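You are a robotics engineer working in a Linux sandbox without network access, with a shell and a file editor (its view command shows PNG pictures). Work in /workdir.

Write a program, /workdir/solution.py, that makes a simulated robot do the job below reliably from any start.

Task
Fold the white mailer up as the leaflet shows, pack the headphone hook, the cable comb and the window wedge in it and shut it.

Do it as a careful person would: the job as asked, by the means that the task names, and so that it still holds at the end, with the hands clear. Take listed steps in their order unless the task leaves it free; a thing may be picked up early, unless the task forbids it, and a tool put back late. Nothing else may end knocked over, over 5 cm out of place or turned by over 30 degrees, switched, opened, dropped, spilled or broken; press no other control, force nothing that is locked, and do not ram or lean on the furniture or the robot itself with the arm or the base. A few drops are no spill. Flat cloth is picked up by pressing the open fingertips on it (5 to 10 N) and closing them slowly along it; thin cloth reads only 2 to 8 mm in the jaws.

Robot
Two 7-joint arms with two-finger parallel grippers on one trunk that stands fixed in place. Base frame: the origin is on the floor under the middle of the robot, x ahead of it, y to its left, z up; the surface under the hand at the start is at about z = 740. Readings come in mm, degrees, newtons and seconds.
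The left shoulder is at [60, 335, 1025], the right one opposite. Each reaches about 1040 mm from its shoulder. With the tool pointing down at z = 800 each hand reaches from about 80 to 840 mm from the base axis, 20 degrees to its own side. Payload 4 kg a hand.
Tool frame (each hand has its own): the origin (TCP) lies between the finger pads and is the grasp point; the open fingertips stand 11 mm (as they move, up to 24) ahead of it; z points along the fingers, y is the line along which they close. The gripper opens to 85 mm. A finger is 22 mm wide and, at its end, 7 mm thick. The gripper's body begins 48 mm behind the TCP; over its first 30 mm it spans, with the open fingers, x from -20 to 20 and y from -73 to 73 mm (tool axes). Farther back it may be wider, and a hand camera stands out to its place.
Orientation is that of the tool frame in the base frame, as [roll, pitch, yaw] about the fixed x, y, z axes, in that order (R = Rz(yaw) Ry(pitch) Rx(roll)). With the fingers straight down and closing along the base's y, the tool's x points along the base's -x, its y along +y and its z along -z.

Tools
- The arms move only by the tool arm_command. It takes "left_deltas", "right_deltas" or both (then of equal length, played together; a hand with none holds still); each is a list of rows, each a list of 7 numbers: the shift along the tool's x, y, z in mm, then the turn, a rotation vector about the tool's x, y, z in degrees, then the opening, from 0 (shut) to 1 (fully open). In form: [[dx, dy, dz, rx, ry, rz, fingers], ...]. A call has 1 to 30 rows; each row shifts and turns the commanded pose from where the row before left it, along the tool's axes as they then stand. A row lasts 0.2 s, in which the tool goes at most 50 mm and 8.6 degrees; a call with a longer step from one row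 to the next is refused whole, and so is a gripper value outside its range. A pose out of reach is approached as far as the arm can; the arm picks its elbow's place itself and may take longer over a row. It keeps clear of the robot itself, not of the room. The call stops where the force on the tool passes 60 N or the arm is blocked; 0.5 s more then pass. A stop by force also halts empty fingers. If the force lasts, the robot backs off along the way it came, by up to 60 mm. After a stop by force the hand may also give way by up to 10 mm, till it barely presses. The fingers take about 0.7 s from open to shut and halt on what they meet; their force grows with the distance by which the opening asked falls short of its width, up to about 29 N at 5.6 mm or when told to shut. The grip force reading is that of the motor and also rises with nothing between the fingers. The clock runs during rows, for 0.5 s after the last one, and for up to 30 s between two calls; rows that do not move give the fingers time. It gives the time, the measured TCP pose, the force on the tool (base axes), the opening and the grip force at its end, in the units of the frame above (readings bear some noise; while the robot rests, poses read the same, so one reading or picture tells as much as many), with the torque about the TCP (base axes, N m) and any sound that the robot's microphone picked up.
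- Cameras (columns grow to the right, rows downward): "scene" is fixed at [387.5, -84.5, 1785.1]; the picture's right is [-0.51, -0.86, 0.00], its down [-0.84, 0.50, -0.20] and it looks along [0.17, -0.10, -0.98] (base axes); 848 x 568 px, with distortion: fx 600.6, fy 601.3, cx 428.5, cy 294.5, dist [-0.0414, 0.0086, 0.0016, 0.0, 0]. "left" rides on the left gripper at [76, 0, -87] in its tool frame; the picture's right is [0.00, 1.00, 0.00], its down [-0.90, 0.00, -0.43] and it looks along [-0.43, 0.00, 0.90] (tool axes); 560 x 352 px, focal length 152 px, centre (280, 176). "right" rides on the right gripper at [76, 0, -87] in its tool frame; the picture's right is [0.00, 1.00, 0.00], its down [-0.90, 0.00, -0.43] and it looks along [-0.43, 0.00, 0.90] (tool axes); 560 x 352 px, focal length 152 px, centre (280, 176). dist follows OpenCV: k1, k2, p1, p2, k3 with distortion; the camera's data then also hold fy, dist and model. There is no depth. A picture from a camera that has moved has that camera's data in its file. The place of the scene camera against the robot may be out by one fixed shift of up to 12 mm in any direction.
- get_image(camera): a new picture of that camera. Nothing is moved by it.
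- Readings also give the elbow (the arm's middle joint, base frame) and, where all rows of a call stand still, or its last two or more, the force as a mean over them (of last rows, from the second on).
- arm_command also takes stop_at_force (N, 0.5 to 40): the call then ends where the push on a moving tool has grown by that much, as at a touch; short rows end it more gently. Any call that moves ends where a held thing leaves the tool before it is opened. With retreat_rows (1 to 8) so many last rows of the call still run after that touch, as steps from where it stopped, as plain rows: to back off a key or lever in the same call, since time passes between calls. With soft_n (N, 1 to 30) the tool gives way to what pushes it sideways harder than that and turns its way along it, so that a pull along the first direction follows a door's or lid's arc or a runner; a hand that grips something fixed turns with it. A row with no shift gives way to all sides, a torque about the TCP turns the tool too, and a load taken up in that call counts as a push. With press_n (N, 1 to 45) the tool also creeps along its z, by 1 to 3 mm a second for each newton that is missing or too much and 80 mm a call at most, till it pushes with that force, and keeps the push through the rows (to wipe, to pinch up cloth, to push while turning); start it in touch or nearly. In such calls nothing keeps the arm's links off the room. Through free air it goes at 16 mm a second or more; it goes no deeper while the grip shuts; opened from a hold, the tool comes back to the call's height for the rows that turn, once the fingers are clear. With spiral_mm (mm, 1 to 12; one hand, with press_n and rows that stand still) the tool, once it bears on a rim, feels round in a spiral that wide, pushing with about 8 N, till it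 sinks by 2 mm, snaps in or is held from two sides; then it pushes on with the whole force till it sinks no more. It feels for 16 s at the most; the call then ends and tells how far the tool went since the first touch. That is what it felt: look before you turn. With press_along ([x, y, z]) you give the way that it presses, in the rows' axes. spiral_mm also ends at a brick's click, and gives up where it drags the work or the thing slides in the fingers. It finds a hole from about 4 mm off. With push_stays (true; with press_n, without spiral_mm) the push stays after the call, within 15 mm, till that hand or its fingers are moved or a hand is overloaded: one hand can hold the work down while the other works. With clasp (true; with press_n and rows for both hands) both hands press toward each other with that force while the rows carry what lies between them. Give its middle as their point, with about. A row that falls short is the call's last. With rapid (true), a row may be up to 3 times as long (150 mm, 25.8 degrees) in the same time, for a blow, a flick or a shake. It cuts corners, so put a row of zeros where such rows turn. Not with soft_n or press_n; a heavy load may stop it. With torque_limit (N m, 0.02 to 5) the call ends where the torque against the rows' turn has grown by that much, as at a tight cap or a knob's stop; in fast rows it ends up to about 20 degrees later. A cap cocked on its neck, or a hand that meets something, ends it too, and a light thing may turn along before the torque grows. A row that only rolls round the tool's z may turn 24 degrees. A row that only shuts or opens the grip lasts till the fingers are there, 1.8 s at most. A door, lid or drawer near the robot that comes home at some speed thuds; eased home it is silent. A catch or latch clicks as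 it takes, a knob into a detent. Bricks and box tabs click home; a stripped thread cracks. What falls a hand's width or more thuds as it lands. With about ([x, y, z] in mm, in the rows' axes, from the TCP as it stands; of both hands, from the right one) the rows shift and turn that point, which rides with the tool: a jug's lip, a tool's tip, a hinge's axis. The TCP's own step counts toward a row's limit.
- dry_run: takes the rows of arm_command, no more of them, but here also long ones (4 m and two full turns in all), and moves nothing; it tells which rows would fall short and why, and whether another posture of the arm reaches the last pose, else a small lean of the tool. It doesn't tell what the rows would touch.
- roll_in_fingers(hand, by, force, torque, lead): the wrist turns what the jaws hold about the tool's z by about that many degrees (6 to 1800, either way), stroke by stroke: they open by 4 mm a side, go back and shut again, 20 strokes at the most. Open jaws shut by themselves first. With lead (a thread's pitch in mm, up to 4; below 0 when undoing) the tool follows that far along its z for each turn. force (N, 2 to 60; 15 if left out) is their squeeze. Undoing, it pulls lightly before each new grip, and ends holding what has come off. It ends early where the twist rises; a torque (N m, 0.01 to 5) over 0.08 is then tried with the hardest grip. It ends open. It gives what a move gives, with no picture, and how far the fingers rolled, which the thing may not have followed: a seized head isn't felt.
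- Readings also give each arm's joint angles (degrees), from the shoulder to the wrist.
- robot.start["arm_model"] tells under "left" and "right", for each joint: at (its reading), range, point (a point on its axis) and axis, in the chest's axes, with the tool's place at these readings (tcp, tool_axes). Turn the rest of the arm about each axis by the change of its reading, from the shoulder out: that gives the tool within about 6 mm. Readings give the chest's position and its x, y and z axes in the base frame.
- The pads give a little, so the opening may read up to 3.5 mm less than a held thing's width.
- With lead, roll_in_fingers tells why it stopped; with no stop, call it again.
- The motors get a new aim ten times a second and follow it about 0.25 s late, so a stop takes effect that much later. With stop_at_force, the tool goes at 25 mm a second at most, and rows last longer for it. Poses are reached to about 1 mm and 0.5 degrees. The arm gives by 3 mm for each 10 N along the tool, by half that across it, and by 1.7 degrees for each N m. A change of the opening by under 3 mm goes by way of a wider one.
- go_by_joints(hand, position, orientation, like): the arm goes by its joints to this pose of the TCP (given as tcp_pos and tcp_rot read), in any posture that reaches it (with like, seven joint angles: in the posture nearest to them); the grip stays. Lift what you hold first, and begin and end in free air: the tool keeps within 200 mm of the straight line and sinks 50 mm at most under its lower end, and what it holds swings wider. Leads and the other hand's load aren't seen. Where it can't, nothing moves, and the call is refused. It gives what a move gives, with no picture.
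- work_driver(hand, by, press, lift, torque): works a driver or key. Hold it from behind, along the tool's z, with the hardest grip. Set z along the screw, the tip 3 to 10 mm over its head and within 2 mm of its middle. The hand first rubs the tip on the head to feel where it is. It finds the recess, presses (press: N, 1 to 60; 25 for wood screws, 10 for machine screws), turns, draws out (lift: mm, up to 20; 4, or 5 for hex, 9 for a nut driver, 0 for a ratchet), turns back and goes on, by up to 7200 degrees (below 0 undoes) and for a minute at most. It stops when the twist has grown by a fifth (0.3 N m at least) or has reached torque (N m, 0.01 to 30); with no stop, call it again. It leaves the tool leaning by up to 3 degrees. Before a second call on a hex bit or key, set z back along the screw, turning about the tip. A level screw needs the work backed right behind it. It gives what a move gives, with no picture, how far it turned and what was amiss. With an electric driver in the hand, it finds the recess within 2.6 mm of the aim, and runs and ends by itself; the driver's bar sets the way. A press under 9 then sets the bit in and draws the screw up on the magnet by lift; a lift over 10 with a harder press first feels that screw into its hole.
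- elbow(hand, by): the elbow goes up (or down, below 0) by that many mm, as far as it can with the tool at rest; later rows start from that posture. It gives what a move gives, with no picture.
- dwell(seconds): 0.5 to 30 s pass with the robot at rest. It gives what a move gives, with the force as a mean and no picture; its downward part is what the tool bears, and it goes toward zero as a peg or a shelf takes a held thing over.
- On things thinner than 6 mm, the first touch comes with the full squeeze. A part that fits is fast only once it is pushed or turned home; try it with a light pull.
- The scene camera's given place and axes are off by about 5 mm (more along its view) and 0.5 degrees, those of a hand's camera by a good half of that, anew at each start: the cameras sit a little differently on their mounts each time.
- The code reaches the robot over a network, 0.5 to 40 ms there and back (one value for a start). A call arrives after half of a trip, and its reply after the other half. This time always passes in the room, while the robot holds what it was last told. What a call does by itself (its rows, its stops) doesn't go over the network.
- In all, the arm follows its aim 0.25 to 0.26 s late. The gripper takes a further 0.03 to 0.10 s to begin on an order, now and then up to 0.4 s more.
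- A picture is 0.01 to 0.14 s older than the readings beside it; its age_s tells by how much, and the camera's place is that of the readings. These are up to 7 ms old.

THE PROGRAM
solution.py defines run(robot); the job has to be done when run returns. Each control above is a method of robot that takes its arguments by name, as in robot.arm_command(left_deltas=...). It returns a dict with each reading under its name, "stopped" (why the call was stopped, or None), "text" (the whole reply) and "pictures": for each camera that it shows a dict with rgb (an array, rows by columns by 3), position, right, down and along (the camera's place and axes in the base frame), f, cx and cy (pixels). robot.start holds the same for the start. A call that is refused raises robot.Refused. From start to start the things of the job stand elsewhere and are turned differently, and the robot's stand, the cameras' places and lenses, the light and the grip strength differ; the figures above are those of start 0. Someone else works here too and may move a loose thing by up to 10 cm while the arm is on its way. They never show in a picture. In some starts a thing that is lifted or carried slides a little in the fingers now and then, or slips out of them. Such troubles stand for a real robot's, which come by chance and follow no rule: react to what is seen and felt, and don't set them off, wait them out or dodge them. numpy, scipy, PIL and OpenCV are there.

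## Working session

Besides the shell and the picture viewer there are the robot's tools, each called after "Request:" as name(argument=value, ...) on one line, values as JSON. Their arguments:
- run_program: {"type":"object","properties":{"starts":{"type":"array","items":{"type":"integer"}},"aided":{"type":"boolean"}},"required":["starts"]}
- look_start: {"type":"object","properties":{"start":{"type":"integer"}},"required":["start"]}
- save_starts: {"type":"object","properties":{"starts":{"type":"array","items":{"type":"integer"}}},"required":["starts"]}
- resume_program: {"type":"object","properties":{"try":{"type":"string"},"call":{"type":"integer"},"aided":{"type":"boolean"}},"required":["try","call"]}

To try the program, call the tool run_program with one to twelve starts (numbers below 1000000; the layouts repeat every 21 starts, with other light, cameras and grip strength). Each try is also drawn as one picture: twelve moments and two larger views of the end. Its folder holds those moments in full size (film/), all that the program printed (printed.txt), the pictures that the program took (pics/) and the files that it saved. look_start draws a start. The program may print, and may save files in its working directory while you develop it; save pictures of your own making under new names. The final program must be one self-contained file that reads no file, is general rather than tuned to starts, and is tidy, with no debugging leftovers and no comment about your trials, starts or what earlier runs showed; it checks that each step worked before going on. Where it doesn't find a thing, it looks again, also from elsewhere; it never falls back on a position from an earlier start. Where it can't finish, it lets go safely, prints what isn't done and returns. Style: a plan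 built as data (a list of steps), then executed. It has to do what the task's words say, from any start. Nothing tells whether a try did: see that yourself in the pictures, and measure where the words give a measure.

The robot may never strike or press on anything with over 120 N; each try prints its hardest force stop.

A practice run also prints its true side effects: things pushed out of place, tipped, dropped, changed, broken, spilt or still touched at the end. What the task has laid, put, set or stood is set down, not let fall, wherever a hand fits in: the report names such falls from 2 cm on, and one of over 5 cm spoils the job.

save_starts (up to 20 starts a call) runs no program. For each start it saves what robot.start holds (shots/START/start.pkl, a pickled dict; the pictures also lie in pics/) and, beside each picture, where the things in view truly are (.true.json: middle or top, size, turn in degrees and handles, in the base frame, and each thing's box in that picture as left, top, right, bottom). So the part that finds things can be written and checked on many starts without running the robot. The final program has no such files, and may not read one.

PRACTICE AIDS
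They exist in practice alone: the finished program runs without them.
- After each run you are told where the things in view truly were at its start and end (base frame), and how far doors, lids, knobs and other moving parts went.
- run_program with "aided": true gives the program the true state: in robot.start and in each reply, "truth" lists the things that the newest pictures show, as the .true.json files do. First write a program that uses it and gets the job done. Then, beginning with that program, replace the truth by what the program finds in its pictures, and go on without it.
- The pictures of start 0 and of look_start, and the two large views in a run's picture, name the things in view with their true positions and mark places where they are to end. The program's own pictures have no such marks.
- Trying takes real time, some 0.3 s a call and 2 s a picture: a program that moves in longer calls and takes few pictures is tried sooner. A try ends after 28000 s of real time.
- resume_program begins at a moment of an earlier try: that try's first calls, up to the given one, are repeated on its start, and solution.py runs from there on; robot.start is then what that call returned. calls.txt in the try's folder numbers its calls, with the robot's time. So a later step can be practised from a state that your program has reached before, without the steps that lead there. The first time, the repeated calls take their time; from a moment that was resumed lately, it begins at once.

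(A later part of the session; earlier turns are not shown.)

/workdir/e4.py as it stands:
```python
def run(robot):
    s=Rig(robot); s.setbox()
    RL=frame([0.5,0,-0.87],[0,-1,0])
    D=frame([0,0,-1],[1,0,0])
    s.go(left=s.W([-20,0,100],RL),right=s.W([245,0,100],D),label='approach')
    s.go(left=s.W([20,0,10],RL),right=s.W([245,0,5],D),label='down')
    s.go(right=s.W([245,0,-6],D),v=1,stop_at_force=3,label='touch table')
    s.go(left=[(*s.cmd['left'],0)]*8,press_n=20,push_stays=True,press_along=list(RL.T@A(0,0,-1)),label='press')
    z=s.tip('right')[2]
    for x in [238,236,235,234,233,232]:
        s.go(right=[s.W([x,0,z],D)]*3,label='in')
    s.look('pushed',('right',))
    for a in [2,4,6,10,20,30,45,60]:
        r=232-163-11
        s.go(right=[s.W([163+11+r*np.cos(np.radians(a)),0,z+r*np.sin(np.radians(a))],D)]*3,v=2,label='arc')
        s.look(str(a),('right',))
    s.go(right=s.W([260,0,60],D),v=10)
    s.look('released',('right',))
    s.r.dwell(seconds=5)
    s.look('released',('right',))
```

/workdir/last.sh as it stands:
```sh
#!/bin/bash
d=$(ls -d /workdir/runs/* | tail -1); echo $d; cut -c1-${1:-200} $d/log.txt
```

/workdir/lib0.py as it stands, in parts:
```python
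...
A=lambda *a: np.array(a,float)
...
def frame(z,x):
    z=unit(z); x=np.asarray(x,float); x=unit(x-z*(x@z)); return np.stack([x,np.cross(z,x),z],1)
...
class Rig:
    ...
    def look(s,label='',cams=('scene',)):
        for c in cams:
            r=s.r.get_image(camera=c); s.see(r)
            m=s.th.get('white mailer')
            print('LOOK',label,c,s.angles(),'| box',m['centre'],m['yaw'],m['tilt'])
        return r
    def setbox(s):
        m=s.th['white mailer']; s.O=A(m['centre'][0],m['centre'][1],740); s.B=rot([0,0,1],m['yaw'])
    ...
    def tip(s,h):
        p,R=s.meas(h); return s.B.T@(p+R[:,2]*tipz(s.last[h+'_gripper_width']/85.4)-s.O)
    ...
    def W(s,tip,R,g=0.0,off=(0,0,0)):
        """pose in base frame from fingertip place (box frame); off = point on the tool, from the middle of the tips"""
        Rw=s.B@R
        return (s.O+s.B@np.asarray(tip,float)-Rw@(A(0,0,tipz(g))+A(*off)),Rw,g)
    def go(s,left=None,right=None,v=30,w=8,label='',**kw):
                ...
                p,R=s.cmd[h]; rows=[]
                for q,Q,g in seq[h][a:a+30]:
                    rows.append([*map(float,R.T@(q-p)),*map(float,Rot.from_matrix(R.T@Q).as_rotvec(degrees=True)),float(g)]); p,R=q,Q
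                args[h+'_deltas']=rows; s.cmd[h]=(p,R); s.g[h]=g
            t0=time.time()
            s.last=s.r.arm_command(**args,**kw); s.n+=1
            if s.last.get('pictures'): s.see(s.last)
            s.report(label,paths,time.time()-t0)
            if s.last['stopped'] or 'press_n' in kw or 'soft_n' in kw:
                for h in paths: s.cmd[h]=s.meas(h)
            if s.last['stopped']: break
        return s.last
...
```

Request:
run_program(starts=[9], aided=true)

```text
start 9: the program ran to its end; ended at 40 s after 31 calls; force stops 0; side effects: od mailer is still touched; picture: runs/006_start9/film.png
truly, at the start (base frame, mm): white mailer middle [506.0, 53.0, 741.0], turned -90.0 degrees; headphone hook middle [598.0, -248.0, 748.0], turned 156.0 degrees; white mailer inside top [510.0, 53.0, 743.0], turned -90.0 degrees; cable comb middle [725.0, 258.0, 748.0], turned -5.0 degrees; window wedge middle [635.0, -130.0, 748.0], turned 28.0 degrees; white mailer left front ear middle [419.0, 168.0, 741.0], turned to -0.0 degrees (shut 90.0, open 0.0); white mailer right inner wall middle [507.0, -141.0, 741.0], turned to 0.0 degrees (shut 90.0, open 0.0); white mailer left outer wall middle [505.0, 178.0, 741.0], turned to -0.0 degrees (shut 90.0, open 0.0); white mailer front wall middle [418.0, 53.0, 741.0], turned to 0.0 degrees (shut 90.0, open 0.0); white mailer left wall top middle [505.0, 213.0, 741.0], turned to 0.0 degrees (shut 90.0, open 0.0); white mailer right wall top middle [507.0, -107.0, 741.0], turned to 0.0 degrees (shut 90.0, open 0.0); white mailer left inner wall middle [505.0, 247.0, 741.0], turned to 0.0 degrees (shut 90.0, open 0.0); white mailer right outer wall middle [507.0, -72.0, 741.0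], turned to -0.0 degrees (shut 90.0, open 0.0); white mailer left back ear middle [592.0, 169.0, 741.0], turned to 0.0 degrees (shut 90.0, open 0.0); white mailer right front ear middle [420.0, -62.0, 741.0], turned to -0.0 degrees (shut 90.0, open 0.0); white mailer back wall middle [594.0, 54.0, 741.0], turned to -0.0 degrees (shut 90.0, open 0.0)
truly, at the end (base frame, mm): white mailer middle [507.0, 53.0, 741.0], turned -90.0 degrees; headphone hook middle [598.0, -248.0, 748.0], turned 156.0 degrees; white mailer inside top [511.0, 53.0, 743.0], turned -90.0 degrees; cable comb middle [725.0, 258.0, 748.0], turned -5.0 degrees; window wedge middle [635.0, -130.0, 748.0], turned 28.0 degrees; white mailer front wall middle [419.0, 52.0, 741.0], turned to 0.0 degrees (shut 90.0, open 0.0); white mailer back wall middle [595.0, 53.0, 741.0], turned to 0.0 degrees (shut 90.0, open 0.0); white mailer left outer wall middle [506.0, 178.0, 741.0], turned to 0.0 degrees (shut 90.0, open 0.0); white mailer right outer wall middle [507.0, -72.0, 741.0], turned to 0.0 degrees (shut 90.0, open 0.0); white mailer left front ear middle [419.0, 167.0, 742.0], turned to 0.0 degrees (shut 90.0, open 0.0); white mailer right inner wall middle [508.0, -141.0, 742.0], turned to -0.0 degrees (shut 90.0, open 0.0); white mailer right front ear middle [421.0, -63.0, 742.0], turned to 0.0 degrees (shut 90.0, open 0.0); white mailer left back ear middle [593.0, 168.0, 742.0], turned to 0.0 degrees (shut 90.0, open 0.0); white mailer right back ear middle [594.0, -62.0, 741.0], turned to 0.0 degrees (shut 90.0, open 0.0); white mailer left wall top middle [506.0, 213.0, 742.0], turned to -0.0 degrees (shut 90.0, open 0.0); white mailer right wall top middle [507.0, -107.0, 742.0],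 turned to -0.0 degrees (shut 90.0, open 0.0)
truly, parts that move: white mailer left front ear turns from 90 (shut) to 0 (open) degrees: -0 at the start, -0 to -0 on the way, 0 at the end; white mailer right inner wall turns from 90 (shut) to 0 (open) degrees: 0 at the start, 0 to 0 on the way, -0 at the end; white mailer left outer wall turns from 90 (shut) to 0 (open) degrees: -0 at the start, -0 to -0 on the way, 0 at the end; white mailer front wall turns from 90 (shut) to 0 (open) degrees: 0 at the start, 0 to 0 on the way, 0 at the end; white mailer left wall top turns from 90 (shut) to 0 (open) degrees: 0 at the start, 0 to 0 on the way, -0 at the end; white mailer right wall top turns from 90 (shut) to 0 (open) degrees: 0 at the start, 0 to 0 on the way, -0 at the end; white mailer left inner wall turns from 90 (shut) to 0 (open) degrees: 0 at the start, 0 to 0 on the way, 0 at the end; white mailer right outer wall turns from 90 (shut) to 0 (open) degrees: -0 at the start, -0 to -0 on the way, 0 at the end
```

```bash
cd /workdir; ./last.sh 130
```

```text
/workdir/runs/006_start9
1 approach t=3.0 (4.9) | L tip[-23.9  -5.5 117.1] err[-3.1 -5.4 17.8] F[-0.6 -0.6  0. ] g7.6 | R tip[255.1  -5.2 130.6] err[10.1 -
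2 down t=4.5 (2.5) | L tip[11.  -5.8 24.8] err[-8.  -5.7 15.3] F[0.6 0.5 0. ] g0.0 | R tip[255.3  -6.   40.7] err[10.3 -6.  35.7] 
3 touch table t=8.0 (4.8) | R tip[256.3  -7.   30.6] err[11.3 -6.9 36.6] F[-0.4 -0.2 -0.5] g0.0
4 press t=10.1 (5.4) | L tip[ 9.9 -5.6  3.2] err[-9.3 -5.6 -6.4] F[-2.8 -4.5 19.8] g0.0
5 in t=12.2 (4.9) | R tip[249.2  -4.2  66.8] err[11.2 -4.1 35.9] F[-0.9  1.4  0.8] g0.0
6 in t=13.3 (2.8) | R tip[247.4  -3.4  67. ] err[11.4 -3.3 36.1] F[ 0.1 -0.2 -0.6] g0.0
7 in t=14.4 (3.6) | R tip[246.2  -3.7  67.3] err[11.2 -3.6 36.4] F[ 0.4 -0.1 -0.2] g0.0
8 in t=15.5 (2.8) | R tip[245.1  -3.   67.4] err[11.1 -2.9 36.5] F[-0.  -0.3  0. ] g0.0
9 in t=16.7 (2.7) | R tip[244.1  -3.5  66.6] err[11.1 -3.4 35.7] F[ 0.4 -0.8  0.6] g0.0
10 in t=17.8 (2.8) | R tip[243.9  -1.7  66.2] err[11.9 -1.7 35.3] F[ 0.9 -0.  -0.2] g0.0
LOOK pushed right F=0 B=0 eFL=0 eFR=0 eBL=0 eBR=0 OL=0 TL=-0 OR=0 TR=-0 IR=-0 | box [506.0, 53.0, 741.0] -90.0 0
11 arc t=19.1 (3.2) | R tip[243.8  -2.7  68.6] err[11.8 -2.6 35.7] F[ 0.8 -0.2 -0.4] g0.0
LOOK 2 right F=0 B=0 eFL=0 eFR=0 eBL=0 eBR=0 OL=0 TL=-0 OR=0 TR=-0 IR=-0 | box [506.0, 53.0, 741.0] -90.0 0
12 arc t=20.4 (3.4) | R tip[243.8  -2.   71.3] err[11.9 -2.  36.4] F[ 0.2 -0.2  0.6] g0.0
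LOOK 4 right F=0 B=0 eFL=0 eFR=0 eBL=0 eBR=0 OL=0 TL=-0 OR=0 TR=-0 IR=-0 | box [506.0, 53.0, 741.0] -90.0 0
13 arc t=21.8 (3.1) | R tip[242.4  -1.7  73.4] err[10.7 -1.7 36.4] F[-0.5 -0.3  0.5] g0.0
LOOK 6 right F=0 B=0 eFL=0 eFR=0 eBL=0 eBR=0 OL=0 TL=-0 OR=0 TR=-0 IR=-0 | box [506.0, 53.0, 741.0] -90.0 0
14 arc t=23.3 (3.9) | R tip[242.3  -1.8  76.9] err[11.2 -1.7 35.9] F[1.  0.4 0.7] g0.0
LOOK 10 right F=0 B=0 eFL=0 eFR=0 eBL=0 eBR=0 OL=0 TL=-0 OR=0 TR=-0 IR=-0 | box [506.0, 53.0, 741.0] -90.0 0
15 arc t=25.4 (4.9) | R tip[240.5  -1.3  86. ] err[12.  -1.2 35.3] F[-0.4 -0.1 -1.2] g0.0
LOOK 20 right F=0 B=0 eFL=0 eFR=0 eBL=0 eBR=0 OL=0 TL=-0 OR=0 TR=-0 IR=-0 | box [506.0, 53.0, 741.0] -90.0 0
16 arc t=27.6 (5.4) | R tip[236.2  -0.5  95.1] err[12.  -0.4 35.2] F[-0.  -0.1  0.2] g0.0
LOOK 30 right F=0 B=0 eFL=0 eFR=0 eBL=0 eBR=0 OL=0 TL=-0 OR=0 TR=-0 IR=-0 | box [506.0, 53.0, 741.0] -90.0 0
17 arc t=30.1 (6.0) | R tip[226.2   2.6 108.5] err[11.2  2.6 36.6] F[ 0.3 -0.5  0.1] g0.0
LOOK 45 right F=0 B=0 eFL=0 eFR=0 eBL=0 eBR=0 OL=0 TL=-0 OR=0 TR=-0 IR=-0 | box [506.0, 53.0, 741.0] -90.0 0
18 arc t=32.6 (6.0) | R tip[215.6   5.  117.5] err[12.6  5.1 36.4] F[ 0.2 -0.1  0.7] g0.0
LOOK 60 right F=0 B=0 eFL=0 eFR=0 eBL=0 eBR=0 OL=0 TL=-0 OR=0 TR=-0 IR=-0 | box [506.0, 53.0, 741.0] -90.0 0
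19  t=34.6 (4.8) | R tip[269.9 -10.2  97. ] err[  9.9 -10.2  37. ] F[-0.5 -0.2 -0.1] g0.0
LOOK released right F=0 B=0 eFL=0 eFR=0 eBL=0 eBR=0 OL=0 TL=-0 OR=0 TR=-0 IR=-0 | box [506.0, 53.0, 741.0] -90.0 0
LOOK released right F=0 B=0 eFL=0 eFR=0 eBL=0 eBR=0 OL=0 TL=-0 OR=0 TR=-0 IR=-0 | box [507.0, 53.0, 741.0] -90.0 0
```

```bash
cd /workdir; ./last.sh 500 | head -4
```

```text
/workdir/runs/006_start9
1 approach t=3.0 (4.9) | L tip[-23.9  -5.5 117.1] err[-3.1 -5.4 17.8] F[-0.6 -0.6  0. ] g7.6 | R tip[255.1  -5.2 130.6] err[10.1 -5.2 30.9] F[-0.1 -0.2  0.6] g7.4 right hand out of reach, approached as far as the arm can: r
2 down t=4.5 (2.5) | L tip[11.  -5.8 24.8] err[-8.  -5.7 15.3] F[0.6 0.5 0. ] g0.0 | R tip[255.3  -6.   40.7] err[10.3 -6.  35.7] F[-0.2  0.1  0. ] g0.0 right hand out of reach, approached as far as the arm can: r
3 touch table t=8.0 (4.8) | R tip[256.3  -7.   30.6] err[11.3 -6.9 36.6] F[-0.4 -0.2 -0.5] g0.0
```

```bash
cd /workdir; python3 - <<'E'
s=open('lib0.py').read()
s=s.replace("""            if s.last['stopped'] or 'press_n'""","""            if 'out of reach' in s.last['text']: raise RuntimeError(s.last['text'])
            if s.last['stopped'] or 'press_n'""").replace("e[:60]","e[:30] if e.startswith('stopped in row') and 'as much' in e else e")
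open('lib0.py','w').write(s)
E
sed -i 's/D=frame(\[0,0,-1\],\[1,0,0\])/D=frame([0,0,-1],[-1,0,0])/' e4.py; cat lib0.py e4.py > solution.py
```

```text
(no output)
```

Request:
run_program(starts=[9], aided=true)

```text
start 9: the program ran to its end; ended at 38 s after 31 calls; force stops 0; side effects: od mailer is still touched; picture: runs/007_start9/film.png
truly, at the start (base frame, mm): white mailer middle [506.0, 53.0, 741.0], turned -90.0 degrees; headphone hook middle [598.0, -248.0, 748.0], turned 156.0 degrees; white mailer inside top [510.0, 53.0, 743.0], turned -90.0 degrees; cable comb middle [725.0, 258.0, 748.0], turned -5.0 degrees; window wedge middle [635.0, -130.0, 748.0], turned 28.0 degrees; white mailer left front ear middle [419.0, 168.0, 741.0], turned to -0.0 degrees (shut 90.0, open 0.0); white mailer right inner wall middle [507.0, -141.0, 741.0], turned to 0.0 degrees (shut 90.0, open 0.0); white mailer left outer wall middle [505.0, 178.0, 741.0], turned to -0.0 degrees (shut 90.0, open 0.0); white mailer front wall middle [418.0, 53.0, 741.0], turned to 0.0 degrees (shut 90.0, open 0.0); white mailer left wall top middle [505.0, 213.0, 741.0], turned to 0.0 degrees (shut 90.0, open 0.0); white mailer right wall top middle [507.0, -107.0, 741.0], turned to 0.0 degrees (shut 90.0, open 0.0); white mailer left inner wall middle [505.0, 247.0, 741.0], turned to 0.0 degrees (shut 90.0, open 0.0); white mailer right outer wall middle [507.0, -72.0, 741.0], turned to -0.0 degrees (shut 90.0, open 0.0); white mailer left back ear middle [592.0, 169.0, 741.0], turned to 0.0 degrees (shut 90.0, open 0.0); white mailer right front ear middle [420.0, -62.0, 741.0], turned to -0.0 degrees (shut 90.0, open 0.0); white mailer back wall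 middle [594.0, 54.0, 741.0], turned to -0.0 degrees (shut 90.0, open 0.0)
truly, at the end (base frame, mm): white mailer middle [507.0, 53.0, 741.0], turned -90.0 degrees; headphone hook middle [598.0, -248.0, 748.0], turned 156.0 degrees; white mailer inside top [511.0, 53.0, 743.0], turned -90.0 degrees; cable comb middle [725.0, 258.0, 748.0], turned -5.0 degrees; window wedge middle [635.0, -130.0, 748.0], turned 28.0 degrees; white mailer back wall middle [595.0, 54.0, 741.0], turned to 0.0 degrees (shut 90.0, open 0.0); white mailer front wall middle [419.0, 53.0, 741.0], turned to 0.0 degrees (shut 90.0, open 0.0); white mailer right inner wall middle [508.0, -139.0, 753.0], turned to 22.2 degrees (shut 90.0, open 0.0); white mailer right outer wall middle [507.0, -72.0, 741.0], turned to 0.0 degrees (shut 90.0, open 0.0); white mailer right wall top middle [508.0, -107.0, 742.0], turned to 0.2 degrees (shut 90.0, open 0.0); white mailer left outer wall middle [506.0, 178.0, 741.0], turned to 0.0 degrees (shut 90.0, open 0.0); white mailer right back ear middle [594.0, -61.0, 742.0], turned to 0.0 degrees (shut 90.0, open 0.0); white mailer right front ear middle [421.0, -62.0, 742.0], turned to 0.0 degrees (shut 90.0, open 0.0); white mailer left back ear middle [592.0, 169.0, 742.0], turned to 0.0 degrees (shut 90.0, open 0.0); white mailer left front ear middle [419.0, 168.0, 742.0], turned to 0.0 degrees (shut 90.0, open 0.0); white mailer left wall top middle [506.0, 213.0, 742.0], turned to -0.0 degrees (shut 90.0, open 0.0)
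truly, parts that move: white mailer left front ear turns from 90 (shut) to 0 (open) degrees: -0 at the start, -0 to -0 on the way, 0 at the end; white mailer right inner wall turns from 90 (shut) to 0 (open) degrees: 0 at the start, 0 to 50.8 on the way, 22.2 at the end; white mailer left outer wall turns from 90 (shut) to 0 (open) degrees: -0 at the start, -0 to -0 on the way, 0 at the end; white mailer front wall turns from 90 (shut) to 0 (open) degrees: 0 at the start, 0 to 0 on the way, 0 at the end; white mailer left wall top turns from 90 (shut) to 0 (open) degrees: 0 at the start, 0 to 0 on the way, -0 at the end; white mailer right wall top turns from 90 (shut) to 0 (open) degrees: 0 at the start, 0 to 13.7 on the way, 0.2 at the end; white mailer left inner wall turns from 90 (shut) to 0 (open) degrees: 0 at the start, 0 to 0 on the way, 0 at the end; white mailer right outer wall turns from 90 (shut) to 0 (open) degrees: -0 at the start, -0.1 to 3.2 on the way, 0 at the end
```

```bash
cd /workdir; ./last.sh 110
```

```text
/workdir/runs/007_start9
1 approach t=3.1 (4.3) | L tip[-20.3   1.  100.8] err[-0.3  1.   0.8] F[-0.9 -0.5  0. ] g0.0 | R tip[245.8  -1
2 down t=4.5 (2.2) | L tip[20.7  1.6 11.6] err[0.7 1.6 1.6] F[-0.5  0.2 -0.9] g0.0 | R tip[243.9  -0.6   4.8] 
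3 touch table t=6.5 (2.6) | R tip[244.8   0.   -0.3] err[-0.1  0.1  5.7] F[ 0.4  0.5 -0.4] g0.0 stopped in row
4 press t=8.7 (5.3) | L tip[20.6  1.5  3.4] err[ 0.5  1.4 -6.7] F[-4.2 -4.7 18.8] g0.0
5 in t=9.8 (2.7) | R tip[238.2  -0.7   0.5] err[ 0.1 -0.7  0.5] F[ 0.2 -1.   1.4] g0.0
6 in t=10.9 (2.6) | R tip[236.   -0.4  -0.2] err[-0.1 -0.4 -0.2] F[ 0.   1.1 -0.2] g0.0
7 in t=12.0 (2.8) | R tip[234.9  -0.7  -0.1] err[-0.2 -0.7 -0.1] F[-0.1 -0.2 -0.2] g0.0
8 in t=13.1 (4.1) | R tip[235.   -0.5  -0.4] err[ 0.8 -0.5 -0.4] F[ 3.1 -1.2  1.3] g0.0
9 in t=14.2 (3.1) | R tip[234.9  -0.4  -0.3] err[ 1.7 -0.4 -0.3] F[ 2.9 -1.4  2.1] g0.0
10 in t=15.4 (3.3) | R tip[235.   -0.4  -0.3] err[ 2.7 -0.4 -0.3] F[ 4.3 -1.3  2.9] g0.0
LOOK pushed right F=0 B=0 eFL=0 eFR=0 eBL=0 eBR=0 OL=0 TL=-0 OR=0 TR=-0 IR=-0 | box [506.0, 53.0, 741.0] -90.0
11 arc t=16.7 (4.0) | R tip[234.9  -0.4   0.3] err[ 2.6 -0.4 -1.7] F[4.9 0.8 0.1] g0.0
LOOK 2 right F=0 B=0 eFL=0 eFR=0 eBL=0 eBR=0 OL=0 TL=-0 OR=0 TR=-0 IR=-0 | box [506.0, 53.0, 741.0] -90.0 0
12 arc t=18.0 (3.2) | R tip[235.   -0.7   2.9] err[ 2.8 -0.6 -1.1] F[ 5.6 -0.4 -0.2] g0.0
LOOK 4 right F=0 B=0 eFL=0 eFR=0 eBL=0 eBR=0 OL=0 TL=-0 OR=1 TR=0 IR=0 | box [506.0, 53.0, 741.0] -90.0 0
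13 arc t=19.4 (4.2) | R tip[234.9  -0.4   4.8] err[ 2.9 -0.3 -1.3] F[ 5.5  0.6 -0.3] g0.0
LOOK 6 right F=0 B=0 eFL=0 eFR=0 eBL=0 eBR=0 OL=0 TL=-0 OR=2 TR=1 IR=0 | box [506.0, 53.0, 741.0] -90.0 0
14 arc t=20.9 (5.0) | R tip[234.4  -0.5   9. ] err[ 3.  -0.5 -1.1] F[ 4.8  0.7 -0.2] g0.0
LOOK 10 right F=0 B=0 eFL=0 eFR=0 eBL=0 eBR=0 OL=0 TL=-0 OR=2 TR=2 IR=2 | box [506.0, 53.0, 741.0] -90.0 0
15 arc t=23.0 (6.3) | R tip[233.   -0.3  19.3] err[ 4.2 -0.3 -0.5] F[ 6.6 -0.7  1.4] g0.0
LOOK 20 right F=0 B=0 eFL=0 eFR=0 eBL=0 eBR=0 OL=0 TL=-0 OR=3 TR=6 IR=6 | box [506.0, 53.0, 741.0] -90.0 0
16 arc t=25.2 (5.5) | R tip[228.6  -0.5  28.6] err[ 4.  -0.4 -0.4] F[ 6.8 -1.4  1.6] g0.0
LOOK 30 right F=0 B=0 eFL=0 eFR=0 eBL=0 eBR=0 OL=0 TL=-0 OR=0 TR=13 IR=13 | box [506.0, 53.0, 741.0] -90.0 0
17 arc t=27.7 (7.1) | R tip[219.5  -0.5  42.6] err[ 4.1 -0.5  1.6] F[ 9.6 -0.7  5.5] g0.0
LOOK 45 right F=0 B=0 eFL=0 eFR=0 eBL=0 eBR=0 OL=0 TL=-0 OR=-0 TR=14 IR=29 | box [506.0, 53.0, 741.0] -90.0 0
18 arc t=30.2 (7.1) | R tip[206.1  -0.   51.9] err[ 2.8 -0.   1.7] F[ 7.1 -2.2  8.5] g0.0
LOOK 60 right F=0 B=0 eFL=0 eFR=0 eBL=0 eBR=0 OL=0 TL=-0 OR=-0 TR=9 IR=51 | box [506.0, 53.0, 741.0] -90.0 0
19  t=32.1 (4.9) | R tip[259.7  -0.8  59.5] err[-0.4 -0.8 -0.5] F[-0.2  0.2  0.3] g0.0
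LOOK released right F=0 B=0 eFL=0 eFR=0 eBL=0 eBR=0 OL=0 TL=-0 OR=0 TR=0 IR=22 | box [507.0, 53.0, 741.0] -90.
LOOK released right F=0 B=0 eFL=0 eFR=0 eBL=0 eBR=0 OL=0 TL=-0 OR=0 TR=0 IR=22 | box [507.0, 53.0, 741.0] -90.
```

```bash
cd /workdir
cat > e5.py <<'E'
def run(robot):
    s=Rig(robot); s.setbox()
    RL=frame([0.6,-0.1,-0.8],[0,1,0])
    RL=frame([0.6,-0.1,-0.8],[0,-1,0])
    D=frame([0,0,-1],[0,-1,0])
    s.go(left=s.W([-40,40,100],RL),right=s.W([50,-140,100],D),label='approach')
    s.go(left=s.W([-30,40,10],RL),right=s.W([50,-140,5],D),label='down')
    s.go(right=s.W([50,-140,-6],D),v=1,stop_at_force=3,label='touch table')
    s.go(left=[(*s.cmd['left'],0)]*8,press_n=20,push_stays=True,press_along=list(RL.T@A(0,0,-1)),label='press')
    z=s.tip('right')[2]
    r=63-3.5
    s.go(right=[s.W([50,-56.4-11-r,z],D)]*3,v=4,label='in')
    s.go(right=[s.W([50,-56.4-11-r*np.cos(np.radians(a)),z+r*np.sin(np.radians(a))],D) for a in range(4,41,4)]+[],v=5,label='arc')
    s.look('arc',('right',))
    s.go(right=[s.W([50,-135,40],D),s.W([50,-135,20],D)],v=10)
    s.look('released',('right',))
    for a in [60,75,90,105,120,135,150,165]:
        if a<=90:
            y=-56.4-11-1.5-63*np.cos(np.radians(a)); h=min(35,63*np.sin(np.radians(a))-15)
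            s.go(right=[s.W([50,-135,min(h,25)],D),s.W([50,y,h],D)],v=15)
        else:
            pts=[(-56.4-11-45*np.cos(np.radians(b))-1.5*np.sin(np.radians(b)),1.5+45*np.sin(np.radians(b))-1.5*np.cos(np.radians(b))) for b in range(90,a+1,5)]
            s.go(right=[s.W([50,y,h],D) for y,h in pts],v=15)
        s.go(right=[(*s.cmd['right'],0)]*8,label='hold')
        s.look(f'at {a}',('right',))
        if a<=90: s.go(right=s.W([50,-135,25],D),v=15)
        else: s.go(right=[s.W([50,y,h],D) for y,h in pts[::-1]]+[s.W([50,-100,40],D)],v=15)
        s.go(right=[(*s.cmd['right'],0)]*8,label='free')
        s.look('released',('right',))
    s.r.dwell(seconds=20)
    s.look('released',('right',))
E
cat lib0.py e5.py > solution.py
```

```text
(no output)
```

Request:
run_program(starts=[9], aided=true)

```text
start 9: the program ran to its end; ended at 109 s after 59 calls; force stops 0; side effects: od mailer is still touched; picture: runs/008_start9/film.png
truly, at the start (base frame, mm): white mailer middle [506.0, 53.0, 741.0], turned -90.0 degrees; headphone hook middle [598.0, -248.0, 748.0], turned 156.0 degrees; white mailer inside top [510.0, 53.0, 743.0], turned -90.0 degrees; cable comb middle [725.0, 258.0, 748.0], turned -5.0 degrees; window wedge middle [635.0, -130.0, 748.0], turned 28.0 degrees; white mailer left front ear middle [419.0, 168.0, 741.0], turned to -0.0 degrees (shut 90.0, open 0.0); white mailer right inner wall middle [507.0, -141.0, 741.0], turned to 0.0 degrees (shut 90.0, open 0.0); white mailer left outer wall middle [505.0, 178.0, 741.0], turned to -0.0 degrees (shut 90.0, open 0.0); white mailer front wall middle [418.0, 53.0, 741.0], turned to 0.0 degrees (shut 90.0, open 0.0); white mailer left wall top middle [505.0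, 213.0, 741.0], turned to 0.0 degrees (shut 90.0, open 0.0); white mailer right wall top middle [507.0, -107.0, 741.0], turned to 0.0 degrees (shut 90.0, open 0.0); white mailer left inner wall middle [505.0, 247.0, 741.0], turned to 0.0 degrees (shut 90.0, open 0.0); white mailer right outer wall middle [507.0, -72.0, 741.0], turned to -0.0 degrees (shut 90.0, open 0.0); white mailer left back ear middle [592.0, 169.0, 741.0], turned to 0.0 degrees (shut 90.0, open 0.0); white mailer right front ear middle [420.0, -62.0, 741.0], turned to -0.0 degrees (shut 90.0, open 0.0); white mailer back wall middle [594.0, 54.0, 741.0], turned to -0.0 degrees (shut 90.0, open 0.0)
truly, at the end (base frame, mm): white mailer middle [508.0, 52.0, 741.0], turned -89.0 degrees; headphone hook middle [598.0, -248.0, 748.0], turned 156.0 degrees; white mailer inside top [512.0, 52.0, 743.0], turned -89.0 degrees; cable comb middle [725.0, 258.0, 748.0], turned -5.0 degrees; window wedge middle [635.0, -130.0, 748.0], turned 28.0 degrees; white mailer back wall middle [596.0, 53.0, 742.0], turned to 0.1 degrees (shut 90.0, open 0.0); white mailer front wall middle [420.0, 51.0, 742.0], turned to 0.6 degrees (shut 90.0, open 0.0); white mailer left back ear middle [593.0, 168.0, 742.0], turned to 0.1 degrees (shut 90.0, open 0.0); white mailer right front ear middle [423.0, -64.0, 742.0], turned to 0.0 degrees (shut 90.0, open 0.0); white mailer left outer wall middle [507.0, 177.0, 742.0], turned to 0.1 degrees (shut 90.0, open 0.0); white mailer left wall top middle [506.0, 212.0, 742.0], turned to -0.0 degrees (shut 90.0, open 0.0); white mailer lid middle [683.0, 54.0, 742.0], turned to -0.1 degrees (shut 90.0, open 0.0); white mailer right outer wall middle [510.0, -73.0, 742.0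], turned to 0.1 degrees (shut 90.0, open 0.0); white mailer left lid wing middle [682.0, 159.0, 742.0], turned to 0.0 degrees (shut 90.0, open 0.0); white mailer left front ear middle [420.0, 166.0, 742.0], turned to -0.0 degrees (shut 90.0, open 0.0); white mailer left inner wall middle [506.0, 246.0, 742.0], turned to -0.0 degrees (shut 90.0, open 0.0)
truly, parts that move: white mailer left front ear turns from 90 (shut) to 0 (open) degrees: -0 at the start, -0 to -0 on the way, -0 at the end; white mailer right inner wall turns from 90 (shut) to 0 (open) degrees: 0 at the start, 0 to 0 on the way, 0 at the end; white mailer left outer wall turns from 90 (shut) to 0 (open) degrees: -0 at the start, -0 to 0.1 on the way, 0.1 at the end; white mailer front wall turns from 90 (shut) to 0 (open) degrees: 0 at the start, 0 to 0.7 on the way, 0.6 at the end; white mailer left wall top turns from 90 (shut) to 0 (open) degrees: 0 at the start, 0 to 0 on the way, -0 at the end; white mailer right wall top turns from 90 (shut) to 0 (open) degrees: 0 at the start, 0 to 0 on the way, -0 at the end; white mailer left inner wall turns from 90 (shut) to 0 (open) degrees: 0 at the start, 0 to 0 on the way, -0 at the end; white mailer right outer wall turns from 90 (shut) to 0 (open) degrees: -0 at the start, -0 to 0.2 on the way, 0.1 at the end
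```

```bash
cd /workdir; ./last.sh 100 | grep -E "LOOK|hold|free" | sed -e 's/B=.*//' -e 's/err[^F]*//'
```

```text
LOOK arc right F=1 
LOOK released right F=1 
9 hold t=18.1 (4.0) | R tip[  49.9 -102.    35.8] F[ 0.1  1.  -0.4] g0.0
LOOK at 60 right F=1 
11 free t=21.4 (4.7) | R tip[  49.3 -136.5   24.9] F[0.5 0.4 0.5] g0.0
LOOK released right F=1 
13 hold t=25.1 (4.6) | R tip[ 49.7 -86.4  35.8] F[ 0.3 -0.3  0.8] g0.0
LOOK at 75 right F=1 
15 free t=28.5 (3.9) | R tip[  49.5 -136.    23.7] F[-1.5 -0.7 -0.4] g0.0
LOOK released right F=1 
17 hold t=32.4 (5.9) | R tip[ 49.  -70.1  36.2] F[ 0.5 -0.5  0.6] g0.0
LOOK at 90 right F=1 
19 free t=36.0 (3.8) | R tip[  50.3 -135.4   24. ] F[-0.7  0.2 -0.4] g0.0
LOOK released right F=1 
21 hold t=40.3 (4.1) | R tip[ 49.3 -58.5  45.7] F[-0.6 -0.6  0.2] g0.0
LOOK at 105 right F=1 
23 free t=44.3 (5.6) | R tip[  48.6 -100.2   40. ] F[-0.5  0.1  0.2] g0.0
LOOK released right F=1 
25 hold t=48.8 (4.7) | R tip[ 49.1 -47.7  40.9] F[-0.4  0.4  1. ] g0.0
LOOK at 120 right F=1 
27 free t=53.4 (4.2) | R tip[  49.6 -101.    40.1] F[ 0.8 -0.7  0.4] g0.0
LOOK released right F=1 
29 hold t=58.5 (5.9) | R tip[ 49.5 -38.5  33.3] F[0.  0.  0.5] g0.0
LOOK at 135 right F=1 
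31 free t=63.8 (5.9) | R tip[  49.6 -100.    41.1] F[-0.9  0.4 -1.1] g0.0
LOOK released right F=1 
33 hold t=69.4 (5.3) | R tip[ 49.6 -29.8  24.7] F[ 0.5 -0.3 -0.1] g0.0
LOOK at 150 right F=1 
35 free t=75.3 (5.5) | R tip[  49.3 -102.9   38.1] F[-0.3  0.3 -0.3] g0.0
LOOK released right F=1 
37 hold t=81.5 (5.2) | R tip[ 48.9 -25.5  15.3] F[0.6 0.3 0.2] g0.0
LOOK at 165 right F=1 
39 free t=88.0 (4.4) | R tip[  49.9 -101.3   38.3] F[ 0.4 -0.4  0.1] g0.0
LOOK released right F=1 
LOOK released right F=1 
```

```bash
cd /workdir; ./last.sh 200 | head -12
```

```text
/workdir/runs/008_start9
1 approach t=3.1 (4.1) | L tip[-39.9  40.6 100.4] err[0.1 0.6 0.4] F[-0.8 -0.5  0. ] g0.0 | R tip[  49.5 -142.3  102.4] err[-0.6 -2.2  2.4] F[-0.2 -0.2  0.5] g0.0
2 down t=4.6 (2.0) | L tip[-29.4  40.5  11.5] err[0.6 0.5 1.5] F[-0.5  0.  -1.1] g0.0 | R tip[  49.1 -141.1    5. ] err[-0.9 -1.  -0. ] F[-0.9  0.8  0.2] g0.0
3 touch table t=6.7 (3.2) | R tip[  49.5 -139.9   -0.2] err[-0.6  0.2  5.8] F[-0.3  0.2 -0.6] g0.0 stopped in row 8 (right hand):
4 press t=8.8 (5.8) | L tip[-29.5  40.8   4.7] err[ 0.4  0.6 -5.4] F[-3.9 -3.8 18.5] g0.0
5 in t=10.5 (4.2) | R tip[  50.3 -128.8   -0.2] err[ 0.2 -1.9 -0.1] F[ 1.8 -4.4  2.6] g0.0
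6 arc t=13.0 (5.5) | R tip[  48.3 -113.8   37.7] err[-1.5 -0.8 -0.4] F[ 0.6 -0.1 -0.8] g0.0
LOOK arc right F=1 B=0 eFL=0 eFR=0 eBL=0 OL=0 TL=-0 IL=-0 OR=0 L=-0 WL=0 | box [507.0, 52.0, 741.0] -89.0 0
7  t=14.7 (3.4) | R tip[  50.  -135.1   19.3] err[ 0.1 -0.2 -0.7] F[ 0.2  0.4 -0.8] g0.0
LOOK released right F=1 B=0 eFL=0 eFR=0 eBL=0 OL=0 TL=-0 IL=-0 OR=0 L=-0 WL=0 | box [507.0, 52.0, 741.0] -89.0 0
8  t=16.0 (2.8) | R tip[  49.9 -101.8   35.5] err[ 0.1 -1.4  0.5] F[ 0.4 -0.2  0. ] g0.0
9 hold t=18.1 (4.0) | R tip[  49.9 -102.    35.8] err[-0.  -1.6  0.8] F[ 0.1  1.  -0.4] g0.0
```

```bash
cd /workdir; python3 - <<'E'
s=open('e5.py').read()
s=s.replace("RL=frame([0.6,-0.1,-0.8],[0,-1,0])","RL=frame([0.5,0,-0.87],[1,0,0])")
s=s.replace("s.W([-40,40,100],RL)","s.W([-60,10,100],RL,0.6)").replace("s.W([-30,40,10],RL)","s.W([-50,22,14],RL,0.6)").replace("[(*s.cmd['left'],0)]*8,press_n=20","[(*s.cmd['left'],0.6)]*8,press_n=30")
s=s.replace("r=63-3.5","r=63-6.5").replace("[50,","[25,")
s=s.replace("    s.look('arc',('right',))\n","    s.look('arc',('right',))\n    assert s.th['white mailer front wall']['now']>10\n")
open('e5.py','w').write(s)
E
cat lib0.py e5.py > solution.py
```

```text
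(no output)
```

Request:
run_program(starts=[9], aided=true)

```text
start 9: the program crashed; ended at 14 s after 7 calls; force stops 0; side effects: od mailer is still touched; picture: runs/009_start9/film.png
truly, at the start (base frame, mm): white mailer middle [506.0, 53.0, 741.0], turned -90.0 degrees; headphone hook middle [598.0, -248.0, 748.0], turned 156.0 degrees; white mailer inside top [510.0, 53.0, 743.0], turned -90.0 degrees; cable comb middle [725.0, 258.0, 748.0], turned -5.0 degrees; window wedge middle [635.0, -130.0, 748.0], turned 28.0 degrees; white mailer left front ear middle [419.0, 168.0, 741.0], turned to -0.0 degrees (shut 90.0, open 0.0); white mailer right inner wall middle [507.0, -141.0, 741.0], turned to 0.0 degrees (shut 90.0, open 0.0); white mailer left outer wall middle [505.0, 178.0, 741.0], turned to -0.0 degrees (shut 90.0, open 0.0); white mailer front wall middle [418.0, 53.0, 741.0], turned to 0.0 degrees (shut 90.0, open 0.0); white mailer left wall top middle [505.0, 213.0, 741.0], turned to 0.0 degrees (shut 90.0, open 0.0); white mailer right wall top middle [507.0, -107.0, 741.0], turned to 0.0 degrees (shut 90.0, open 0.0); white mailer left inner wall middle [505.0, 247.0, 741.0], turned to 0.0 degrees (shut 90.0, open 0.0); white mailer right outer wall middle [507.0, -72.0, 741.0], turned to -0.0 degrees (shut 90.0, open 0.0); white mailer left back ear middle [592.0, 169.0, 741.0], turned to 0.0 degrees (shut 90.0, open 0.0); white mailer right front ear middle [420.0, -62.0, 741.0], turned to -0.0 degrees (shut 90.0, open 0.0); white mailer back wall middle [594.0, 54.0, 741.0], turned to -0.0 degrees (shut 90.0, open 0.0)
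truly, at the end (base frame, mm): white mailer middle [508.0, 53.0, 741.0], turned -89.0 degrees; headphone hook middle [598.0, -248.0, 748.0], turned 156.0 degrees; white mailer inside top [512.0, 53.0, 743.0], turned -89.0 degrees; cable comb middle [725.0, 258.0, 748.0], turned -5.0 degrees; window wedge middle [635.0, -130.0, 748.0], turned 28.0 degrees; white mailer front wall middle [421.0, 51.0, 741.0], turned to 0.0 degrees (shut 90.0, open 0.0); white mailer left outer wall middle [506.0, 178.0, 742.0], turned to 0.4 degrees (shut 90.0, open 0.0); white mailer left back ear middle [593.0, 169.0, 742.0], turned to 0.0 degrees (shut 90.0, open 0.0); white mailer back wall middle [596.0, 55.0, 742.0], turned to 0.1 degrees (shut 90.0, open 0.0); white mailer left wall top middle [506.0, 213.0, 742.0], turned to -0.0 degrees (shut 90.0, open 0.0); white mailer right front ear middle [424.0, -63.0, 742.0], turned to 0.0 degrees (shut 90.0, open 0.0); white mailer left front ear middle [420.0, 166.0, 742.0], turned to 0.0 degrees (shut 90.0, open 0.0); white mailer left inner wall middle [505.0, 247.0, 742.0], turned to -0.0 degrees (shut 90.0, open 0.0); white mailer left lid wing middle [681.0, 161.0, 742.0], turned to 0.0 degrees (shut 90.0, open 0.0); white mailer lid middle [683.0, 56.0, 742.0], turned to -0.0 degrees (shut 90.0, open 0.0); white mailer right outer wall middle [510.0, -72.0, 742.0], turned to 0.3 degrees (shut 90.0, open 0.0)
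truly, parts that move: white mailer left front ear turns from 90 (shut) to 0 (open) degrees: -0 at the start, -0 to -0 on the way, 0 at the end; white mailer right inner wall turns from 90 (shut) to 0 (open) degrees: 0 at the start, 0 to 0 on the way, 0 at the end; white mailer left outer wall turns from 90 (shut) to 0 (open) degrees: -0 at the start, -0 to 0.4 on the way, 0.4 at the end; white mailer front wall turns from 90 (shut) to 0 (open) degrees: 0 at the start, 0 to 0 on the way, 0 at the end; white mailer left wall top turns from 90 (shut) to 0 (open) degrees: 0 at the start, 0 to 0 on the way, -0 at the end; white mailer right wall top turns from 90 (shut) to 0 (open) degrees: 0 at the start, 0 to 0 on the way, 0 at the end; white mailer left inner wall turns from 90 (shut) to 0 (open) degrees: 0 at the start, 0 to 0 on the way, -0 at the end; white mailer right outer wall turns from 90 (shut) to 0 (open) degrees: -0 at the start, -0 to 0.3 on the way, 0.3 at the end
Traceback (most recent call last):
  File "solution.py", line 101, in run
    assert s.th['white mailer front wall']['now']>10
           ^^^^^^^^^^^^^^^^^^^^^^^^^^^^^^^^^^^^^^^^^
AssertionError
```

```bash
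cd /workdir; ./last.sh 100 | grep -E "LOOK|hold|free|press| in |arc" | sed -e 's/B=.*//' -e 's/err[^F]*//'
```

```text
4 press t=9.3 (4.3) | L tip[-49.2  23.7   7.5] F[-2.8 -3.4 30. ] g54.9
5 in t=11.0 (4.4) | R tip[  25.8 -129.4   -0.3] F[ 2.6 -7.2  2.5] g0.0
6 arc t=13.5 (8.4) | R tip[  24.  -110.8   36.1] F[-0.1  0.8 -0.7] g0.0
LOOK arc right F=0 
```

```bash
cd /workdir; python3 - <<'E'
s=open('e5.py').read()
a=s.index("    s.go(right=[s.W([25,-56.4-11-r*np.cos"); b=s.index("    assert")
s=s[:a]+"""    s.look('in',('right',))
    for a in [2,4,6,9,12,16,20,25,30,40]:
        s.go(right=[s.W([25,-56.4-11-r*np.cos(np.radians(a)),z+r*np.sin(np.radians(a))],D)]*3,v=5,label='arc')
        s.look('arc',('right',))
"""+s[b:]
open('e5.py','w').write(s)
E
cat lib0.py e5.py > solution.py
```

```text
(no output)
```

Request:
run_program(starts=[9], aided=true)

```text
start 9: the program crashed; ended at 22 s after 26 calls; force stops 0; side effects: od mailer is still touched; picture: runs/010_start9/film.png
truly, at the start (base frame, mm): white mailer middle [506.0, 53.0, 741.0], turned -90.0 degrees; headphone hook middle [598.0, -248.0, 748.0], turned 156.0 degrees; white mailer inside top [510.0, 53.0, 743.0], turned -90.0 degrees; cable comb middle [725.0, 258.0, 748.0], turned -5.0 degrees; window wedge middle [635.0, -130.0, 748.0], turned 28.0 degrees; white mailer left front ear middle [419.0, 168.0, 741.0], turned to -0.0 degrees (shut 90.0, open 0.0); white mailer right inner wall middle [507.0, -141.0, 741.0], turned to 0.0 degrees (shut 90.0, open 0.0); white mailer left outer wall middle [505.0, 178.0, 741.0], turned to -0.0 degrees (shut 90.0, open 0.0); white mailer front wall middle [418.0, 53.0, 741.0], turned to 0.0 degrees (shut 90.0, open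 0.0); white mailer left wall top middle [505.0, 213.0, 741.0], turned to 0.0 degrees (shut 90.0, open 0.0); white mailer right wall top middle [507.0, -107.0, 741.0], turned to 0.0 degrees (shut 90.0, open 0.0); white mailer left inner wall middle [505.0, 247.0, 741.0], turned to 0.0 degrees (shut 90.0, open 0.0); white mailer right outer wall middle [507.0, -72.0, 741.0], turned to -0.0 degrees (shut 90.0, open 0.0); white mailer left back ear middle [592.0, 169.0, 741.0], turned to 0.0 degrees (shut 90.0, open 0.0); white mailer right front ear middle [420.0, -62.0, 741.0], turned to -0.0 degrees (shut 90.0, open 0.0); white mailer back wall middle [594.0, 54.0, 741.0], turned to -0.0 degrees (shut 90.0, open 0.0)
truly, at the end (base frame, mm): white mailer middle [508.0, 53.0, 741.0], turned -89.0 degrees; headphone hook middle [598.0, -248.0, 748.0], turned 156.0 degrees; white mailer inside top [512.0, 53.0, 743.0], turned -89.0 degrees; cable comb middle [725.0, 258.0, 748.0], turned -5.0 degrees; window wedge middle [635.0, -130.0, 748.0], turned 28.0 degrees; white mailer front wall middle [421.0, 51.0, 742.0], turned to 0.1 degrees (shut 90.0, open 0.0); white mailer left outer wall middle [506.0, 178.0, 741.0], turned to 0.0 degrees (shut 90.0, open 0.0); white mailer left back ear middle [593.0, 169.0, 742.0], turned to 0.0 degrees (shut 90.0, open 0.0); white mailer back wall middle [596.0, 54.0, 741.0], turned to 0.0 degrees (shut 90.0, open 0.0); white mailer left wall top middle [506.0, 213.0, 742.0], turned to -0.0 degrees (shut 90.0, open 0.0); white mailer right front ear middle [424.0, -63.0, 742.0], turned to -0.0 degrees (shut 90.0, open 0.0); white mailer left front ear middle [420.0, 166.0, 742.0], turned to 0.0 degrees (shut 90.0, open 0.0);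 white mailer left inner wall middle [505.0, 247.0, 742.0], turned to -0.0 degrees (shut 90.0, open 0.0); white mailer left lid wing middle [681.0, 161.0, 742.0], turned to 0.0 degrees (shut 90.0, open 0.0); white mailer lid middle [683.0, 56.0, 742.0], turned to -0.0 degrees (shut 90.0, open 0.0); white mailer right outer wall middle [510.0, -72.0, 742.0], turned to 0.3 degrees (shut 90.0, open 0.0)
truly, parts that move: white mailer left front ear turns from 90 (shut) to 0 (open) degrees: -0 at the start, -0 to -0 on the way, 0 at the end; white mailer right inner wall turns from 90 (shut) to 0 (open) degrees: 0 at the start, 0 to 0 on the way, 0 at the end; white mailer left outer wall turns from 90 (shut) to 0 (open) degrees: -0 at the start, -0 to -0 on the way, 0 at the end; white mailer front wall turns from 90 (shut) to 0 (open) degrees: 0 at the start, 0 to 11.1 on the way, 0.1 at the end; white mailer left wall top turns from 90 (shut) to 0 (open) degrees: 0 at the start, 0 to 0 on the way, -0 at the end; white mailer right wall top turns from 90 (shut) to 0 (open) degrees: 0 at the start, 0 to 0 on the way, 0 at the end; white mailer left inner wall turns from 90 (shut) to 0 (open) degrees: 0 at the start, 0 to 0 on the way, -0 at the end; white mailer right outer wall turns from 90 (shut) to 0 (open) degrees: -0 at the start, -0 to 0.3 on the way, 0.3 at the end
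Traceback (most recent call last):
  File "solution.py", line 103, in run
    assert s.th['white mailer front wall']['now']>10
           ^^^^^^^^^^^^^^^^^^^^^^^^^^^^^^^^^^^^^^^^^
AssertionError
```

```bash
cd /workdir; ./last.sh 120 | grep -E "LOOK|hold|free|press| in |arc" | sed -e 's/B=.*|//' 
```

```text
3 touch table t=6.9 (2.4) | R tip[  25.9 -140.1   -0.2] err[ 0.9 -0.1  5.8] F[-0.2  0.1 -0.4] g0.0 stopped in row 9 (rig
4 press t=9.0 (5.9) | L tip[-49.4  23.1   7.5] err[ 0.9  1.3 -7.2] F[-2.6 -3.2 29.9] g54.9
5 in t=10.9 (3.9) | R tip[  25.2 -129.3   -0. ] err[ 0.1 -5.2 -0. ] F[ 0.5 -6.7  0.3] g0.0
LOOK in right F=0  box [507.0, 53.0, 741.0] -89.0 0
6 arc t=12.0 (3.6) | R tip[  25.4 -128.6    0.2] err[ 0.3 -4.5 -1.8] F[ 1.5 -6.4  0.7] g0.0
LOOK arc right F=0  box [508.0, 53.0, 741.0] -89.0 0
7 arc t=13.2 (2.2) | R tip[  25.6 -128.4    1.5] err[ 0.5 -4.4 -2.4] F[ 0.6 -6.3 -0.5] g0.0
LOOK arc right F=1  box [508.0, 53.0, 741.0] -89.0 0
8 arc t=14.3 (3.9) | R tip[  25.4 -128.2    3.4] err[ 0.3 -4.3 -2.5] F[ 2.2 -5.8 -0.6] g0.0
LOOK arc right F=3  box [508.0, 53.0, 741.0] -89.0 0
9 arc t=15.4 (2.0) | R tip[  25.6 -127.8    6.6] err[ 0.5 -4.4 -2.2] F[ 1.8 -4.9 -1.4] g0.0
LOOK arc right F=6  box [508.0, 53.0, 741.0] -89.0 0
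10 arc t=16.6 (3.1) | R tip[  25.7 -127.4    8.8] err[ 0.6 -4.4 -2.9] F[ 0.9 -6.2 -2.2] g0.0
LOOK arc right F=8  box [508.0, 53.0, 741.0] -89.0 0
11 arc t=17.7 (2.1) | R tip[  25.7 -126.6   12.2] err[ 0.6 -4.6 -3.4] F[ 1.5 -6.5 -2.4] g0.0
LOOK arc right F=11  box [508.0, 53.0, 741.0] -89.0 0
12 arc t=18.8 (2.5) | R tip[  24.2 -121.3   19.1] err[-0.8 -0.8 -0.2] F[-0.4  0.1 -0.4] g0.0
LOOK arc right F=0  box [508.0, 53.0, 741.0] -89.0 0
13 arc t=19.9 (2.4) | R tip[  23.1 -119.1   24. ] err[-1.9 -0.5  0.1] F[-0.  -0.3 -0.2] g0.0
LOOK arc right F=0  box [508.0, 53.0, 741.0] -89.0 0
14 arc t=21.1 (1.7) | R tip[  24.2 -117.3   28.8] err[-0.8 -1.   0.5] F[ 0.6 -0.8  0.2] g0.0
LOOK arc right F=0  box [508.0, 53.0, 741.0] -89.0 0
15 arc t=22.4 (2.1) | R tip[  24.8 -111.9   37.3] err[-0.2 -1.2  1. ] F[ 1.  -0.6  0.6] g0.0
LOOK arc right F=0  box [508.0, 53.0, 741.0] -89.0 0
```

```bash
cd /workdir; python3 - <<'E'
s=open('e5.py').read()
s=s.replace("r=63-6.5","r=63-13").replace("press_n=30","press_n=40").replace("[-50,22,14]","[-30,22,14]")
s=s.replace("for a in [2,4,6,9,12,16,20,25,30,40]:","for a in [5,10,15,20,30,40]:").replace("-56.4-11-r*np.cos(np.radians(a)),z+r*np.sin(np.radians(a))],D)]*3,v=5","-56.4-11-63*np.cos(np.radians(a))+13*min(1,max(0.2,1-(a-15)/25)),z+63*np.sin(np.radians(a))],D)]*3,v=5")
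open('e5.py','w').write(s)
E
cat lib0.py e5.py > solution.py
```

```text
(no output)
```

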